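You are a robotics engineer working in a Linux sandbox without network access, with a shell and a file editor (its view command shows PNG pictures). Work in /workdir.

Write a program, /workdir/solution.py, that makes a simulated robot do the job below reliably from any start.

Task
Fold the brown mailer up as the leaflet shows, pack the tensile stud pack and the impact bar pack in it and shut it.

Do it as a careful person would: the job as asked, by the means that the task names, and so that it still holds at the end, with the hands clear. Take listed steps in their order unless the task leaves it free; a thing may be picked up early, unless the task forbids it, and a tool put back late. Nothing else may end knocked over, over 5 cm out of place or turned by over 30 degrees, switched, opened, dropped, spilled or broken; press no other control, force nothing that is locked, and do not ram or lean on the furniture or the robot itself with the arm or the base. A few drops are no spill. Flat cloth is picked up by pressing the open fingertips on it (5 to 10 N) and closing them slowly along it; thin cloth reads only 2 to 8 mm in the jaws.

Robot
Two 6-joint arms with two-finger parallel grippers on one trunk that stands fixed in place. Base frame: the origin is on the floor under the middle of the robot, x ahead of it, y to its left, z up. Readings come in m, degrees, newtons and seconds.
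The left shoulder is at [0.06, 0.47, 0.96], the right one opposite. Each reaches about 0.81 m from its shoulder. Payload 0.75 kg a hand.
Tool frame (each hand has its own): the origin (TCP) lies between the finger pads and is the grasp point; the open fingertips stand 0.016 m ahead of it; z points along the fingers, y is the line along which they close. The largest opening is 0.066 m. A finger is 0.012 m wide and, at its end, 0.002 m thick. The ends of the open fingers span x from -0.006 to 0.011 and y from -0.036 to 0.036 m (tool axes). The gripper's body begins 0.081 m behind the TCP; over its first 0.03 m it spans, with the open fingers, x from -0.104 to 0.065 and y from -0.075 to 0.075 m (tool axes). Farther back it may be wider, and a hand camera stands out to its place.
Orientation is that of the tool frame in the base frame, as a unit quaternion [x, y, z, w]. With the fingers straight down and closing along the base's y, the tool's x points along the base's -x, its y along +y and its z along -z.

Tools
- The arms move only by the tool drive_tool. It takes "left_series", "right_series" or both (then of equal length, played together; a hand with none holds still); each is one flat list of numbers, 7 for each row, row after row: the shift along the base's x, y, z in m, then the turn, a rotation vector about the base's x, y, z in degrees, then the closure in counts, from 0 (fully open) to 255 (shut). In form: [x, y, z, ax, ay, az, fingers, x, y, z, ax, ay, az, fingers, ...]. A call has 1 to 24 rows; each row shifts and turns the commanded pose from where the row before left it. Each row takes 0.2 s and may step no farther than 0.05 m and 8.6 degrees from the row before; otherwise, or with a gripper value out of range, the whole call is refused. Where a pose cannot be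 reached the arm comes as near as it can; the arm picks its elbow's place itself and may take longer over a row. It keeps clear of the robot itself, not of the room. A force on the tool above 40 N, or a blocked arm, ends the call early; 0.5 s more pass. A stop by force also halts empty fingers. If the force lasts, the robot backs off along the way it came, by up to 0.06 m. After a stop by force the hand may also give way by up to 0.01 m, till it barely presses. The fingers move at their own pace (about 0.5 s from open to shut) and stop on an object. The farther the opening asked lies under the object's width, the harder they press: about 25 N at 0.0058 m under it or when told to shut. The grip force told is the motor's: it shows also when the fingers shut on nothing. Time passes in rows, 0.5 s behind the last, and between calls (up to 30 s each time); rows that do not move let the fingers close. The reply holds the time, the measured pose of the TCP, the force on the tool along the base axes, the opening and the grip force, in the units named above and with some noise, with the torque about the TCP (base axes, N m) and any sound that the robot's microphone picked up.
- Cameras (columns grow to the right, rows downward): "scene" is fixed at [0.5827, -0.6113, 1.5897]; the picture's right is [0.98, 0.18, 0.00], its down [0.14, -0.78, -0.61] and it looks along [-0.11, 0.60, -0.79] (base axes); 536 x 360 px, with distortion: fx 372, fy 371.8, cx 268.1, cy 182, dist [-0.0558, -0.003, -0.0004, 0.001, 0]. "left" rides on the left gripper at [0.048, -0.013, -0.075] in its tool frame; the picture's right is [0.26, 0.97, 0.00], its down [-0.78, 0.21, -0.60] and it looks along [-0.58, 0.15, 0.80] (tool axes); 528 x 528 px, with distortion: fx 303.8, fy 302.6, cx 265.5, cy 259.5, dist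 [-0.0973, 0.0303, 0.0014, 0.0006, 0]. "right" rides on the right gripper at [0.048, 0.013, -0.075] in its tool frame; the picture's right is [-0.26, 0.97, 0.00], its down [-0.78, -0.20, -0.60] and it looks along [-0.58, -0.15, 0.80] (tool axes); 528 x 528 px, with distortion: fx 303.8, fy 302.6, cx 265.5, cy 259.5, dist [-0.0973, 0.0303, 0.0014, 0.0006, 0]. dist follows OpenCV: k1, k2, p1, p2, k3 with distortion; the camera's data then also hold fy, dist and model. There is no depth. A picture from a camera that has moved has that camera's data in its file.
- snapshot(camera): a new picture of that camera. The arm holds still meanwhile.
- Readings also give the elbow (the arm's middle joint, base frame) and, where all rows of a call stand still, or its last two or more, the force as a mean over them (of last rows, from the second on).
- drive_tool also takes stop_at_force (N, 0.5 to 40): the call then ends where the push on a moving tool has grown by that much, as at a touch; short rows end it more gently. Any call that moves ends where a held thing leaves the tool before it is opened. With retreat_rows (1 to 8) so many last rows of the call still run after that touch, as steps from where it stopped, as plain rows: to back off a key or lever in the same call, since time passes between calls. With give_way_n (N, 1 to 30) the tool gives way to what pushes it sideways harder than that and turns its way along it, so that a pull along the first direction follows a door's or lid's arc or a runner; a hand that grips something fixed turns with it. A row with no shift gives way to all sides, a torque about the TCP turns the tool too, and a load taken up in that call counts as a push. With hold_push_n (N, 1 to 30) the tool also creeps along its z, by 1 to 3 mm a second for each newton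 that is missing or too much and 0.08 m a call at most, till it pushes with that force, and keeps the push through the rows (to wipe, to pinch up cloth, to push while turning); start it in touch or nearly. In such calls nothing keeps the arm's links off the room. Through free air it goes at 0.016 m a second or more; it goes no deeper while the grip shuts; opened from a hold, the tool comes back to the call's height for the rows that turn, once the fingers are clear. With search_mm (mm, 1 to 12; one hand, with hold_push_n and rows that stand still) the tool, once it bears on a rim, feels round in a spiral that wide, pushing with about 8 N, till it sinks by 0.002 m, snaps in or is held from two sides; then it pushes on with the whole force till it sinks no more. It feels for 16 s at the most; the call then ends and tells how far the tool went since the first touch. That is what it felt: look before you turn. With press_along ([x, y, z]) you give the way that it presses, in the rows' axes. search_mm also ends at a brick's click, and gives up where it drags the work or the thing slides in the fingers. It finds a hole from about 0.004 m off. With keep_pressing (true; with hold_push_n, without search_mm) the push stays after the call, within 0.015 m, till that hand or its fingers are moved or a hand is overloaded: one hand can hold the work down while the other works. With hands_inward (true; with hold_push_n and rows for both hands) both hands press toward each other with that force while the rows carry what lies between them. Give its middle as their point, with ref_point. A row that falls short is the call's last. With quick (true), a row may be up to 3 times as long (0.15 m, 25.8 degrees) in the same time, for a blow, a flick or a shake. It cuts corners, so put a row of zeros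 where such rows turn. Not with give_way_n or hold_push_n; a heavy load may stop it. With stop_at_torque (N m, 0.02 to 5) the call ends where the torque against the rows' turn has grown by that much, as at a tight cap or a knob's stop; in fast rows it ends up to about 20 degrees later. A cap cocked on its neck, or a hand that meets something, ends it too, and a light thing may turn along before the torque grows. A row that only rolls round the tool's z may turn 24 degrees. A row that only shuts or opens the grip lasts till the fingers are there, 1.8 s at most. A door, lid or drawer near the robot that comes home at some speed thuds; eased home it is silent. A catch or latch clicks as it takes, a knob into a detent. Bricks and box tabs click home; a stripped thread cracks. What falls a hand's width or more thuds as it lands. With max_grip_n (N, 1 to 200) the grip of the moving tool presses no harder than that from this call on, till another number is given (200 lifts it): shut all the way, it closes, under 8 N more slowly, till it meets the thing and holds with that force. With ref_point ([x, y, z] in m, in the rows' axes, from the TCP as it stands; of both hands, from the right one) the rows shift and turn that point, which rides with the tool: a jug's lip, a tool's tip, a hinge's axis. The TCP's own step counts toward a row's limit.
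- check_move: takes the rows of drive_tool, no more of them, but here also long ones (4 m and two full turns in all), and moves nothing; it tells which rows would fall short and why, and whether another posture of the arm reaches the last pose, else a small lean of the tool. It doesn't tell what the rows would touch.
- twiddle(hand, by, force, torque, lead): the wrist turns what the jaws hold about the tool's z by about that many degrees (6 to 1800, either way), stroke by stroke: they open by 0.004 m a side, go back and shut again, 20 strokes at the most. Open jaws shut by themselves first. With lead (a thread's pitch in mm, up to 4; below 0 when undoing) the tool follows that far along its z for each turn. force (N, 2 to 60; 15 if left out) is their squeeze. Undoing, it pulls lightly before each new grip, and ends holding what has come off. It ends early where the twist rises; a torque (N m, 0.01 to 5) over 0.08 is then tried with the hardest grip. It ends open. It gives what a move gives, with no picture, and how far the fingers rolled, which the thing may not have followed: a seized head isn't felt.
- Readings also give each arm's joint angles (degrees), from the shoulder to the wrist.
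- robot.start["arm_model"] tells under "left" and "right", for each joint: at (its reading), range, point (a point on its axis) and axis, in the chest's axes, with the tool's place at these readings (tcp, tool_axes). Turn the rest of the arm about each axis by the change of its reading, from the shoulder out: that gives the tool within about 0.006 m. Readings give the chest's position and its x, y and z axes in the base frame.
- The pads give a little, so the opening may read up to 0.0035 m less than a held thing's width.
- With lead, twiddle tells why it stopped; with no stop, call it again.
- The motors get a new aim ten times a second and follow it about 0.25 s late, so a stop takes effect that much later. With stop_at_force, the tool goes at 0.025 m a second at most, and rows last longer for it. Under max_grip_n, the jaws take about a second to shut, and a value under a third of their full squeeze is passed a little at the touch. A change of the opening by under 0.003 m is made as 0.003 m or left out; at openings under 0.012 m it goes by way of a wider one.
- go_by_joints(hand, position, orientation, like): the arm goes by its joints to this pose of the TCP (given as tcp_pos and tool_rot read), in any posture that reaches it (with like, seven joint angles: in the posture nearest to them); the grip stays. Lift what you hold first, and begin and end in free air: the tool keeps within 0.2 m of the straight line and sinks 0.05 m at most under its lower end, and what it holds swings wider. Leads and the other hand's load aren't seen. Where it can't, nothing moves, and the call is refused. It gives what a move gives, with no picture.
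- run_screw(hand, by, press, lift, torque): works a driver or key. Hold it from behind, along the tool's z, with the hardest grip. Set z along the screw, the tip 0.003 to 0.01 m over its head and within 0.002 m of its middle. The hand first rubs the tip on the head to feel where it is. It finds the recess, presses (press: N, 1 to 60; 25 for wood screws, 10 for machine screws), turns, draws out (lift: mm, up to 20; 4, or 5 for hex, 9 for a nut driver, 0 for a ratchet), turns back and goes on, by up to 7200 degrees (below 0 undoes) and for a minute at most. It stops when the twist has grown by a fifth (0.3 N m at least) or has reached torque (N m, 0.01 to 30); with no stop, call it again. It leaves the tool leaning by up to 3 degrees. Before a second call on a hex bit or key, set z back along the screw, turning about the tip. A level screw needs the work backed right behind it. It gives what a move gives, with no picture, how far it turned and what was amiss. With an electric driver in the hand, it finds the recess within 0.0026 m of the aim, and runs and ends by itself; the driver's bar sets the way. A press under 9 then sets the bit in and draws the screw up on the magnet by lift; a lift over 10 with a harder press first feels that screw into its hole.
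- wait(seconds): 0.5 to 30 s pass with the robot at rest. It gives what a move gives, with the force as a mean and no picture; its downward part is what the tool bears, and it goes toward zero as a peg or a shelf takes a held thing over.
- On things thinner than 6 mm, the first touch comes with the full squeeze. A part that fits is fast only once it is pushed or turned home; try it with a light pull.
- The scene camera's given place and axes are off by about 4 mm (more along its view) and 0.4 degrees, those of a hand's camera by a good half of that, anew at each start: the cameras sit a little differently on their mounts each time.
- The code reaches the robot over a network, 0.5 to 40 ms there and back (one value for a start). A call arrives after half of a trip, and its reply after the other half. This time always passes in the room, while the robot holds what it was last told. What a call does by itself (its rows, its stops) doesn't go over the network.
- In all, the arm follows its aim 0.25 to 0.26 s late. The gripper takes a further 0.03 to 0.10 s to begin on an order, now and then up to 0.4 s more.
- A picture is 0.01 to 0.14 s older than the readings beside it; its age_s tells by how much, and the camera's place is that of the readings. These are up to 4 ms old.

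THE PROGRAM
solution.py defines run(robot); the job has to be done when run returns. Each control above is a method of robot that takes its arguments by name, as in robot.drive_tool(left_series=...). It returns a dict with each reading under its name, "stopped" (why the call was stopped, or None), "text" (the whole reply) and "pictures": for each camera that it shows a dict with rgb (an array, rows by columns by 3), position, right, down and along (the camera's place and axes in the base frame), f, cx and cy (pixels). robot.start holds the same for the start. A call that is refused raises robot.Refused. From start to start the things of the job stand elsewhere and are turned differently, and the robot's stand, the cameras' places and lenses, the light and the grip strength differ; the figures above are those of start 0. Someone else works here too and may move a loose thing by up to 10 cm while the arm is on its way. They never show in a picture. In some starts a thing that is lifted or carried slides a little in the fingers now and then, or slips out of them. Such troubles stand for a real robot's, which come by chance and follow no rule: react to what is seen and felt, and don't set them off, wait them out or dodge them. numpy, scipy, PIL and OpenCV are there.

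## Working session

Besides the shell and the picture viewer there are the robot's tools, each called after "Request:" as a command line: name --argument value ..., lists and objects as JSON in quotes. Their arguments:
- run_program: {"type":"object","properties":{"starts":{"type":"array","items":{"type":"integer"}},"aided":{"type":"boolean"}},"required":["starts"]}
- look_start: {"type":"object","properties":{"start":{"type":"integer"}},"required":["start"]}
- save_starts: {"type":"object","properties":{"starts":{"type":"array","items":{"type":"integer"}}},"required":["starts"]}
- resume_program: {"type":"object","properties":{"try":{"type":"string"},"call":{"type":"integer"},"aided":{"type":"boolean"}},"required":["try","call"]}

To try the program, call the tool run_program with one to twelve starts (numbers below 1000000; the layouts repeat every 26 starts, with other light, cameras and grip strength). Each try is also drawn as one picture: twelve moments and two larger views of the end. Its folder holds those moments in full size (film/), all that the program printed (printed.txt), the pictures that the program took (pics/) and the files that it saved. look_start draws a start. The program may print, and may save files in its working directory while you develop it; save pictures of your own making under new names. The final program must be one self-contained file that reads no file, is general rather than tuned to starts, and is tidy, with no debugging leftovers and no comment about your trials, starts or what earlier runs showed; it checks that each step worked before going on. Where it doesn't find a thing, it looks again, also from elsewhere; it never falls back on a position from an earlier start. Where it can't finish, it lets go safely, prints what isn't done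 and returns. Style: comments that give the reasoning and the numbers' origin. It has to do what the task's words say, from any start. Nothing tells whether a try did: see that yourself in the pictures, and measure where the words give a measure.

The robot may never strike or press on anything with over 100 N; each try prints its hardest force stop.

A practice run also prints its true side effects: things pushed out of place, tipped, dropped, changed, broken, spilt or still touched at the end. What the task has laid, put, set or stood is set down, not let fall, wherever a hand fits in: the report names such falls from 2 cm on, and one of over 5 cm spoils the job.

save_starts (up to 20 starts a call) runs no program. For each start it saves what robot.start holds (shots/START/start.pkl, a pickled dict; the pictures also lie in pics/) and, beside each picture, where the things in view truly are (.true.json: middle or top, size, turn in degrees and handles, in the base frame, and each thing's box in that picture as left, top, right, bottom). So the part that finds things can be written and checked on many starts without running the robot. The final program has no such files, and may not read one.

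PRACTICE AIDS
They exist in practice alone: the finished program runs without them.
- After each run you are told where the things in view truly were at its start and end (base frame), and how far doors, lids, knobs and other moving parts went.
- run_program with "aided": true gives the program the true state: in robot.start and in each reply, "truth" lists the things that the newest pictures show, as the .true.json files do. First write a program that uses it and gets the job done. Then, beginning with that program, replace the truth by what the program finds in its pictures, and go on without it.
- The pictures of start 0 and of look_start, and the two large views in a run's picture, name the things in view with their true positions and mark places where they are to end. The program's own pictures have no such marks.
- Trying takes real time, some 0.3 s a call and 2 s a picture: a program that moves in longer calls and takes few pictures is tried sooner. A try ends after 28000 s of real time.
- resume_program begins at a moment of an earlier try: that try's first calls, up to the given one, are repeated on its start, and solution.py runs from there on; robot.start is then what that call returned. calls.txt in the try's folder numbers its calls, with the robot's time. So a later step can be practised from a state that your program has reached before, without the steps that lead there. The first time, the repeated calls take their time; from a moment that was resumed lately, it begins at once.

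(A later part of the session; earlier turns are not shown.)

```bash
cd /workdir; tail -12 /tmp/mon.txt; for n in 0 8 10; do echo == $n; cut -c1-190 runs/082_start$n/log.txt | tail -14; done
```

```text
16:13:01
Mem:            3984         252        3822          13          66        3732
%CPU   RSS     TIME CMD
 0.1 14288 00:01:43 /process_api --firecracker-init --addr 0.0.0.0:2024 --max-ws-buffer-size 32768 -
 0.0  5148 00:00:00 bash /dev/fd/3
16:13:16
Mem:            3984         252        3822          13          66        3732
%CPU   RSS     TIME CMD
 0.1 14288 00:01:43 /process_api --firecracker-init --addr 0.0.0.0:2024 --max-ws-buffer-size 32768 -
 0.0  5148 00:00:00 bash /dev/fd/3
== 0
resync left 8.1 2.6
resync left 6.5 1.4
resync right 11.3 0.8
resync right 4.4 1.4
resync right 8.4 1.9
resync right 9.5 1.8
resync right 9.4 3.5
resync right 9.3 1.5
resync right 8.7 1.0
resync right 8.0 1.0
resync right 5.6 1.5
resync right 5.1 1.1
views 13 unmoved 0.97 [ 0.02 -0.07]
STOPPED line 1062, in main line 1060, in begin line 843, in survey
== 8
mat [387. 126.] -45 board 0.96 [ 626. -206.] 89
resync left 5.3 0.9
resync left 4.8 1.2
resync left 5.0 0.7
  ODD 33 ["left hand out of reach, approached as far as the arm can: row 16 (row 16: the arm would meet the robot's body; short by 0.006 m and 3.0 degrees)"]
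STOPPED line 1062, in main line 1060, in begin line 838, in survey line 362, in travel line 185, in drive
== 10
mat [387. 115.] -45 board 0.96 [ 633. -171.] 65
resync left 7.1 1.0
resync left 6.1 1.4
resync left 7.9 0.7
resync left 7.1 1.3
resync left 5.1 0.8
resync left 8.7 0.8
resync left 6.6 2.1
resync right 10.4 1.1
resync right 8.4 1.3
resync right 7.3 0.3
resync right 7.5 0.8
views 14 unmoved 0.94 [-0.14 -0.02]
STOPPED line 1062, in main line 1060, in begin line 843, in survey
```

```bash
cd /workdir; for n in 1 7 11 14 19; do echo == $n; grep -E "^(views|cal|  +(left|right)|mat|DONE|GAVE|FAILED|STOP|position|move|shifted|lost)|look|glance|ODD" runs/082_start$n/log.txt | cut -c1-210 | head -42; done
```

```text
== 1
mat [356. 221.] -45 board 0.92 [ 565. -111.] 150
views 18 unmoved 0.97 [0.   0.11]
cal [0.9 1.4 1.9] [301.  149.  741.4] -55.0
   left [ 0.8 -0.1  0.3 -1.7 -0.5  0.2] [ 1.6 -0.3  0.5] [ 0.1 -0.   0. ]
   right [ 0.6 -0.2  0.3 -2.6 -0.4  1.5] [-1.9  3.2 -0.1] [-0.2  0.   0. ]
mat [357. 217.] -45 board 0.99 [ 564. -112.] 150
79 look 0.96 753 err [-0.1 -0.2] 0.1 {}
position back [(285, 135, -46)]
84 glance 0.96 499 521 [0.  0.1] -0.0
105 look 0.95 681 err [-0.5  0.1] -0.2 {}
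shifted [0.14 5.09] -3.2161006122888782
position back [(285, 135, -46)]
108 glance 0.94 469 497 [-0.1  0.4] -0.1
126 look 0.95 692 err [0.7 0.1] -0.1 {}
shifted [1.35 0.85] -1.0537035435920146
130 glance 0.96 466 483 [-0.4  0.2] 0.0
153 look 0.96 451 err [ 0.5 -0.4] -0.5 {'back': (0, 4), 'lid': (6, -5)}
  ODD 161 ['stopped in row 10 (left hand): the force on the tool passed its limit at 42 N (the readings are from after the stop); the commanded pose is now the measured one']
STOP 161 stopped in row 10 (left hand): the force on the tool passed its limit at 42 N (the readings are from after the stop); the commanded pose is now the measured one
FAILED line 1051, in <lambda> line 558, in raise_back line 498, in follow line 491, in go line 210, in go line 192, in drive
lost 0.16
171 look 0.39 276 err [-0.2 -0.4] -0.6 {'back': (40, -38), 'lid': (19, -13), 'wingR': (-9, 9)}
177 glance 0.95 451 476 [ 0.1 -0.2] -0.2
218 look 0.82 474 err [-0.  -0.5] -0.5 {'back': (80, -5), 'lid': (-29, 6), 'bearL': (-31, 4), 'wingL': (-20, 18), 'bearR': (-10, 3), 'wingR': (-18, 6)}
DONE back {'back': 80, 'bearL': -31, 'lid': -29, 'wingL': -20, 'bearR': -10, 'wingR': -18}
position front [(385, 115, -86)]
move left 16 {} [339. 110.] -69
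227 glance 0.94 366 388 [0.  0.6] 0.1
241 look 0.91 744 err [ 0.2 -0.3] -0.6 {}
moved [ 7.19 -8.33] 0.22441674434074205
position front [(385, 115, -86)]
move left 18 {'things': 14} [368. 110.] -80
247 glance 0.93 409 439 [0.4 0.4] -0.0
261 look 0.92 863 err [0.5 0.5] 0.2 {}
moved [ 4.28 -7.86] 1.2867605402287594
position front [(385, 115, -86)]
move left 45 {'reach': 14, 'things': 2} [370. 109.] -82
267 glance 0.95 402 425 [0.1 0.7] -0.0
280 look 0.92 856 err [0.6 0.1] 0.2 {}
moved [-2.36 -4.88] -0.12668063807119953
position front [(385, 115, -86)]
move left 299 {'reach': -2, 'limit': 5, 'things': -8} [373. 112.] -83
== 7
mat [355. 230.] -45 board 1.00 [585. -87.] 14
views 18 unmoved 0.97 [ 0.03 -0.07]
cal [1.  3.2 4.4] [298.  138.  741.4] -23.0
   left [ 0.2  0.2  0.2 -0.7  1.3  1.3] [ 5.5 -1.4 -0.3] [ 0.  -0.3  0. ]
   right [-0.3  0.3  0.2  0.6  0.6  1.3] [ 2.6 -0.1  1.3] [ 0.1 -0.2  0. ]
mat [357. 217.] -45 board 1.00 [587. -94.] 14
76 look 0.93 708 err [0.4 0.1] 0.0 {}
82 glance 0.93 439 472 [-0.  -0.1] -0.0
103 look 0.93 429 err [0.8 0.2] 0.1 {'back': (1, 2), 'lid': (3, -2)}
119 look 0.92 420 err [1. 0.] 0.2 {'back': (4, 2), 'lid': (3, -3)}
148 look 0.90 641 err [ 0.  -0.7] -0.3 {'back': (83, 0), 'lid': (-12, 0), 'bearL': (-11, 0), 'bearR': (-11, 0)}
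DONE back {'back': 83, 'bearR': -11, 'bearL': -11, 'lid': -12}
position front [(295, 125, -50), (385, 55, -86)]
move left 8 {} [295. 125.] -50
155 glance 0.90 364 405 [0.1 0. ] -0.1
167 look 0.89 609 err [ 0.7 -0. ] 0.6 {}
moved [-0.74 -0.14] 0.5673096007965518
position front [(385, 55, -86)]
move left 3 {} [385.  55.] -86
173 glance 0.87 359 415 [0.5 0.4] -0.1
185 look 0.90 795 err [-0.2  0.5] -0.0 {}
moved [-1.42 -2.42] -0.032722670589193176
190 glance 0.92 467 507 [-0.6  0.2] 0.0
211 look 0.90 478 err [-0.7  0.2] -0.2 {'front': (1, 0)}
227 look 0.90 477 err [-1.   0.6] -0.2 {'front': (0, 0)}
243 look 0.90 466 err [-1.5  1.1] -0.1 {'front': (0, 0)}
261 look 0.89 457 err [-1.6  0.4] -0.5 {'front': (0, 1)}
279 look 0.88 440 err [-0.9  1. ] -0.3 {'front': (0, 0)}
FAILED line 1051, in <lambda> line 569, in raise_front line 551, in until line 646, in need
lost 0.05
289 look 0.15 80 err [ 297.3 -141.1] 45.0 {'back': (80, 3)}
position front [(385, 65, -86)]
move left 29 {'reach': 9, 'things': 2} [385.  65.] -86
296 glance 0.11 45 402 [-2.6 -4. ] 0.2
FAILED line 1033, in position line 640, in move_box line 801, in glance line 646, in need
lost 0.09
306 look 0.08 75 err [-236.5  -98.7] 56.5 {'back': (70, 8), 'lid': (-16, 2), 'bearL': (-6, -5), 'bearR': (-6, -4)}
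position front [(385, 55, -86)]
move right 36 {'limit': 6} [405.  83.] -96
312 glance 0.05 16 315 [2.9 3. ] -0.7
FAILED line 1033, in position line 640, in move_box line 801, in glance line 646, in need
lost 0.16
== 11
mat [394. 246.] -45 board 0.91 [ 605. -104.] 112
views 17 unmoved 0.99 [ 0.08 -0.11]
cal [1.2 1.6 1.8] [355.  146.  741.4] -78.0
   left [ 0.4 -0.7 -0.3 -0.4 -0.5  0.8] [-1.6  1.7 -0.6] [-0.   0.9  0. ]
   right [-0.5  0.7 -0.6  0.4  0.6 -4.3] [-4.   0.3  0.3] [ 0.1 -0.3  0. ]
mat [397. 248.] -45 board 0.92 [ 604. -107.] 111
79 look 0.95 890 err [-0.   0.1] 0.1 {}
position back [(335, 125, -62)]
82 glance 0.96 599 625 [0.1 0.1] -0.0
103 look 0.91 756 err [ 0.4 -0. ] -0.1 {}
shifted [1.4  3.96] -2.068483633110759
107 glance 0.93 519 558 [0.1 0.2] 0.0
130 look 0.93 494 err [-0.5 -0.2] -0.7 {'back': (6, 0)}
159 look 0.90 752 err [ 0.  -0.5] -0.7 {'back': (84, -1), 'lid': (-18, 1), 'bearL': (-15, 0), 'bearR': (-15, 0)}
DONE back {'back': 84, 'bearL': -15, 'lid': -18, 'bearR': -15}
165 glance 0.90 440 488 [ 0.2 -0.3] -0.0
185 look 0.93 424 err [ 0.8 -0.7] -0.5 {'front': (15, 1)}
192 glance 0.91 459 507 [-0.5 -0.3] -0.0
219 look 0.91 715 err [ 0.2 -0.4] 0.0 {'front': (81, 0), 'fearL': (-1, 0), 'fearR': (-1, 0)}
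DONE front {'back': 82, 'bearL': -15, 'front': 81, 'lid': -18, 'bearR': -15}
position sides [(335, 115, -66), (365, 65, -86)]
move left 1 {} [335. 115.] -66
227 glance 0.93 320 344 [-0.4  0.2] -0.1
241 look 0.90 829 err [0.  0.1] -0.4 {}
moved [ 0.55 -1.19] -0.3666431149365403
position sides [(365, 65, -86)]
move left 1 {} [365.  65.] -86
249 glance 0.94 305 324 [0.1 0.2] -0.2
261 look 0.93 806 err [ 0.2 -0.4] 0.0 {}
moved [-2.89 -1.14] 0.016861174453966597
266 glance 0.91 355 389 [0.2 0.1] 0.1
282 look 0.88 371 err [ 1.4 -0.6] 0.0 {'back': (71, -1), 'bearR': (93, -1)}
300 look 0.92 738 err [ 0.6 -0.6] 0.0 {'front': (74, 0), 'fearR': (92, -4)}
DONE earsR {'back': 71, 'bearL': -15, 'front': 74, 'lid': -19, 'bearR': 93, 'fearR': 92}
306 glance 0.94 443 470 [-0.  0.] 0.0
323 look 0.96 431 err [ 0.7 -0.2] -0.1 {'back': (68, -1), 'bearL': (91, -3)}
344 look 0.86 640 err [ 0.2 -0.7] -0.0 {'front': (72, 0), 'fearL': (92, 0)}
DONE earsL {'back': 68, 'bearL': 91, 'front': 72, 'fearL': 92, 'lid': -19, 'bearR': 93, 'fearR': 92}
351 glance 0.88 387 438 [ 0.1 -0.1] 0.0
375 look 0.89 368 err [1.2 0.1] -0.0 {'innerR': (15, -1)}
384 look 0.92 345 err [ 1.5 -0.4] 0.1 {'outerR': (42, 0), 'innerR': (16, 1)}
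lost 0.14
== 14
mat [373. 210.] -45 board 1.00 [ 624. -108.] 30
views 18 unmoved 0.99 [ 0.04 -0.03]
cal [1.3 2.1 2.5] [352.   89.  741.4] -40.0
   left [ 0.4 -0.1  0.1  0.1  0.9  2.6] [ 4.8  2.2 -1.3] [-0.1 -0.1  0. ]
   right [-0.5  0.1  0.4  0.8  1.1 -1.4] [ 1.5  1.3 -1.1] [ 0.1 -0.3  0. ]
mat [394. 180.] -45 board 0.96 [ 639. -129.] 30
79 look 0.95 765 err [-0.2 -0.7] -0.0 {}
84 glance 0.97 502 518 [-0.1 -0.1] 0.0
105 look 0.96 470 err [-0.2 -0.2] -0.1 {'back': (5, 0)}
135 look 0.96 754 err [-0. -1.] -0.6 {'back': (84, -1), 'lid': (-15, 1), 'bearL': (-13, 0), 'bearR': (-13, 0)}
DONE back {'bearL': -13, 'back': 84, 'lid': -15, 'bearR': -13}
position front [(345, 75, -58), (385, 55, -86)]
move left 3 {} [345.  75.] -58
144 glance 0.88 371 420 [0.4 0.5] -0.1
156 look 0.90 781 err [-0.6 -1.5] -0.3 {}
moved [-1.93 -1.88] 0.6601624494123017
160 glance 0.90 461 512 [-0.3  0.1] 0.2
182 look 0.94 453 err [-0.5 -0.1] -0.1 {'front': (15, 0)}
190 glance 0.92 447 485 [0.5 0.3] -0.1
215 look 0.91 722 err [-0.7 -0.6] -0.2 {'front': (50, -1), 'fearL': (0, 2), 'fearR': (0, 0)}
221 glance 0.93 417 446 [-0.1 -0.2] 0.1
246 look 0.90 723 err [-0.3 -1.3] -0.0 {'front': (50, 0), 'fearL': (0, -1), 'fearR': (-1, -1)}
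position front [(355, 95, -54), (385, 55, -86)]
move left 3 {} [355.  95.] -54
251 glance 0.89 398 448 [0.6 0.7] -0.1
263 look 0.91 812 err [ 0.3 -1.3] 0.0 {}
moved [-1.5   1.26] 1.00014402606928
270 glance 0.90 444 493 [-0.6 -0.4] 0.1
295 look 0.89 724 err [-0.2 -1.4] -0.7 {'front': (50, 0), 'fearL': (0, 2), 'fearR': (-1, 0)}
GAVE UP front {'bearL': -13, 'back': 79, 'front': 50, 'lid': -18, 'bearR': -13}
STOPPED line 1062, in main line 1056, in job line 1048, in step line 646, in need
== 19
mat [390.  95.] -45 board 0.96 [ 616. -223.] 13
views 16 unmoved 1.00 [-0.08 -0.07]
cal [1.3 2.8 4.2] [299.   62.  741.4] -43.0
   left [-0.7 -0.1 -0.3  2.4  0.5  2.4] [-0.7  1.8 -1. ] [-0.2  0.1  0. ]
   right [-0.7 -0.4 -0.2  1.7 -1.1 -4.7] [-7.7 -1.3 -0.4] [0.  0.4 0. ]
mat [391. 111.] -45 board 0.84 [ 616. -212.] 13
77 look 0.94 735 err [-0.7 -0.3] 0.0 {}
82 glance 0.96 471 490 [-0. -0.] -0.0
104 look 0.95 428 err [-1.  -0.1] 0.3 {'back': (5, 0)}
132 look 0.90 601 err [-1.4 -1.1] 0.1 {'back': (67, -1), 'lid': (-18, 2), 'bearL': (0, -2), 'bearR': (0, 1)}
139 glance 0.92 398 432 [-0.1  0.5] -0.0
171 look 0.93 594 err [-0.6 -0.5] -0.4 {'back': (68, -1), 'lid': (-18, 2), 'bearL': (0, -1), 'bearR': (0, 1)}
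176 glance 0.96 392 407 [0.  0.3] -0.1
  ODD 187 ['stopped in row 11 (left hand): the force on the tool passed its limit at 40 N (the readings are from after the stop); the commanded pose is now the measured one']
STOP 187 stopped in row 11 (left hand): the force on the tool passed its limit at 40 N (the readings are from after the stop); the commanded pose is now the measured one
FAILED line 1051, in <lambda> line 558, in raise_back line 498, in follow line 491, in go line 210, in go line 192, in drive
lost 0.08
198 look 0.66 436 err [-0.8 -1.1] -0.0 {'back': (69, -5), 'lid': (-36, 17), 'tuck': (9, -7), 'bearL': (-11, 8), 'bearR': (-11, 10)}
GAVE UP back {'back': 69, 'bearR': -11, 'lid': -36, 'bearL': -11, 'tuck': 9}
STOPPED line 1062, in main line 1056, in job line 1048, in step line 646, in need
```

```bash
cd /workdir; ls; ls dev runs | tail -80; wc dev/*.py; cat b.sh
```

```text
b.sh
crop.sh
dev
last.sh
mont.py
old
pics
runs
shots
solution.py
start0
sum.sh
view
020_start4
021_start4
022_start4
023_start4
024_start4
025_start4
026_start4
027_start4
028_start4
029_start4
030_start4
031_start4
032_start4
033_start4
034_start4
035_start4
036_start4
037_start4
038_start4
039_start14
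039_start22
039_start25
039_start30
039_start9
040_start14
040_start22
040_start30
040_start9
041_start30
042_start4
043_start4
044_start4
045_start4
046_start4
047_start4
048_start4
049_start4
050_start4
051_start4
052_start4
053_start4
054_start4
055_start4
056_start4
057_start4
058_start4
059_start4
060_start4
061_start4
062_start4
063_start4
064_start4
065_start4
066_start4
067_start4
068_start4
069_start4
070_start4
071_start4
072_start4
073_start4
074_start4
075_start4
076_start4
077_start4
078_start4
079_start19
079_start4
079_start8
080_start19
081_start14
081_start19
082_start0
082_start1
082_start10
082_start11
082_start14
082_start19
082_start7
082_start8
   147    641   9879 dev/bot.py
    22     77   1266 dev/cal1.py
    38    146   2357 dev/cal2.py
    29    110   1992 dev/cal3.py
    21     65   1447 dev/col.py
    56    207   2850 dev/dry.py
    20     59   1572 dev/e1.py
    16     62   1067 dev/e10.py
    23     66   1454 dev/e11.py
    25     67   1467 dev/e12.py
    25     77   1775 dev/e13.py
    34    104   2374 dev/e14.py
    26     81   1938 dev/e15.py
    12     35    752 dev/e16.py
    15     49   1278 dev/e17.py
    11     28    696 dev/e18.py
     5     19    410 dev/e19.py
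    14     33    818 dev/e2.py
     3      7    145 dev/e20.py
    15     59   1131 dev/e21.py
    14     61   1510 dev/e22.py
     3      7    140 dev/e23.py
    13     55   1176 dev/e24.py
     5     18    385 dev/e25.py
     7     24    466 dev/e26.py
    14     48    805 dev/e3.py
     5     29    457 dev/e30.py
     8     26    578 dev/e31.py
    15     54   1306 dev/e32.py
    10     42    981 dev/e33.py
     5     18    277 dev/e34.py
    14     61   1302 dev/e35.py
     9     50    916 dev/e36.py
    10     39    915 dev/e37.py
    11     39    774 dev/e38.py
     3     10    188 dev/e39.py
    14     52   1076 dev/e4.py
     9     33    591 dev/e40.py
    12     51   1024 dev/e41.py
    17     71   1534 dev/e42.py
    13     57   1286 dev/e43.py
     5     23    509 dev/e44.py
    17     94   2140 dev/e45.py
     2      5     54 dev/e46.py
    14     57   1175 dev/e47.py
    17     73   1426 dev/e48.py
    11     40    717 dev/e5.py
     2      4     44 dev/e50.py
    12     39   1025 dev/e6.py
    17     57   1276 dev/e7.py
    22     78   1661 dev/e8.py
    30    139   1809 dev/e9.py
    82    231   4917 dev/geo.py
    13     36    839 dev/handview.py
    21     69   1654 dev/id1.py
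     9     22    561 dev/id2.py
    18     85   1254 dev/id3.py
    23    103   1703 dev/id4.py
    28     93   1752 dev/id5.py
    99    428   8090 dev/job.py
    42    147   2269 dev/lib0.py
    74    413   6489 dev/look.py
    14     36    801 dev/maps.py
    15     50    951 dev/maps2.py
    31    112   2321 dev/maps3.py
    19     87   1316 dev/off.py
   289   1410  23043 dev/ops.py
    63    152   3766 dev/outline.py
    75    438   6436 dev/packs.py
    69    291   4853 dev/plan.py
   133    603  10224 dev/plan2.py
   135    644  10937 dev/prim.py
   124    705  10850 dev/see.py
    37    143   2992 dev/stage.py
    10     27    546 dev/util.py
  2340   9771 174755 total
cd /workdir/dev; cat geo.py bot.py plan2.py ops.py see.py look.py packs.py stage.py job.py $1.py > /workdir/solution.py
```

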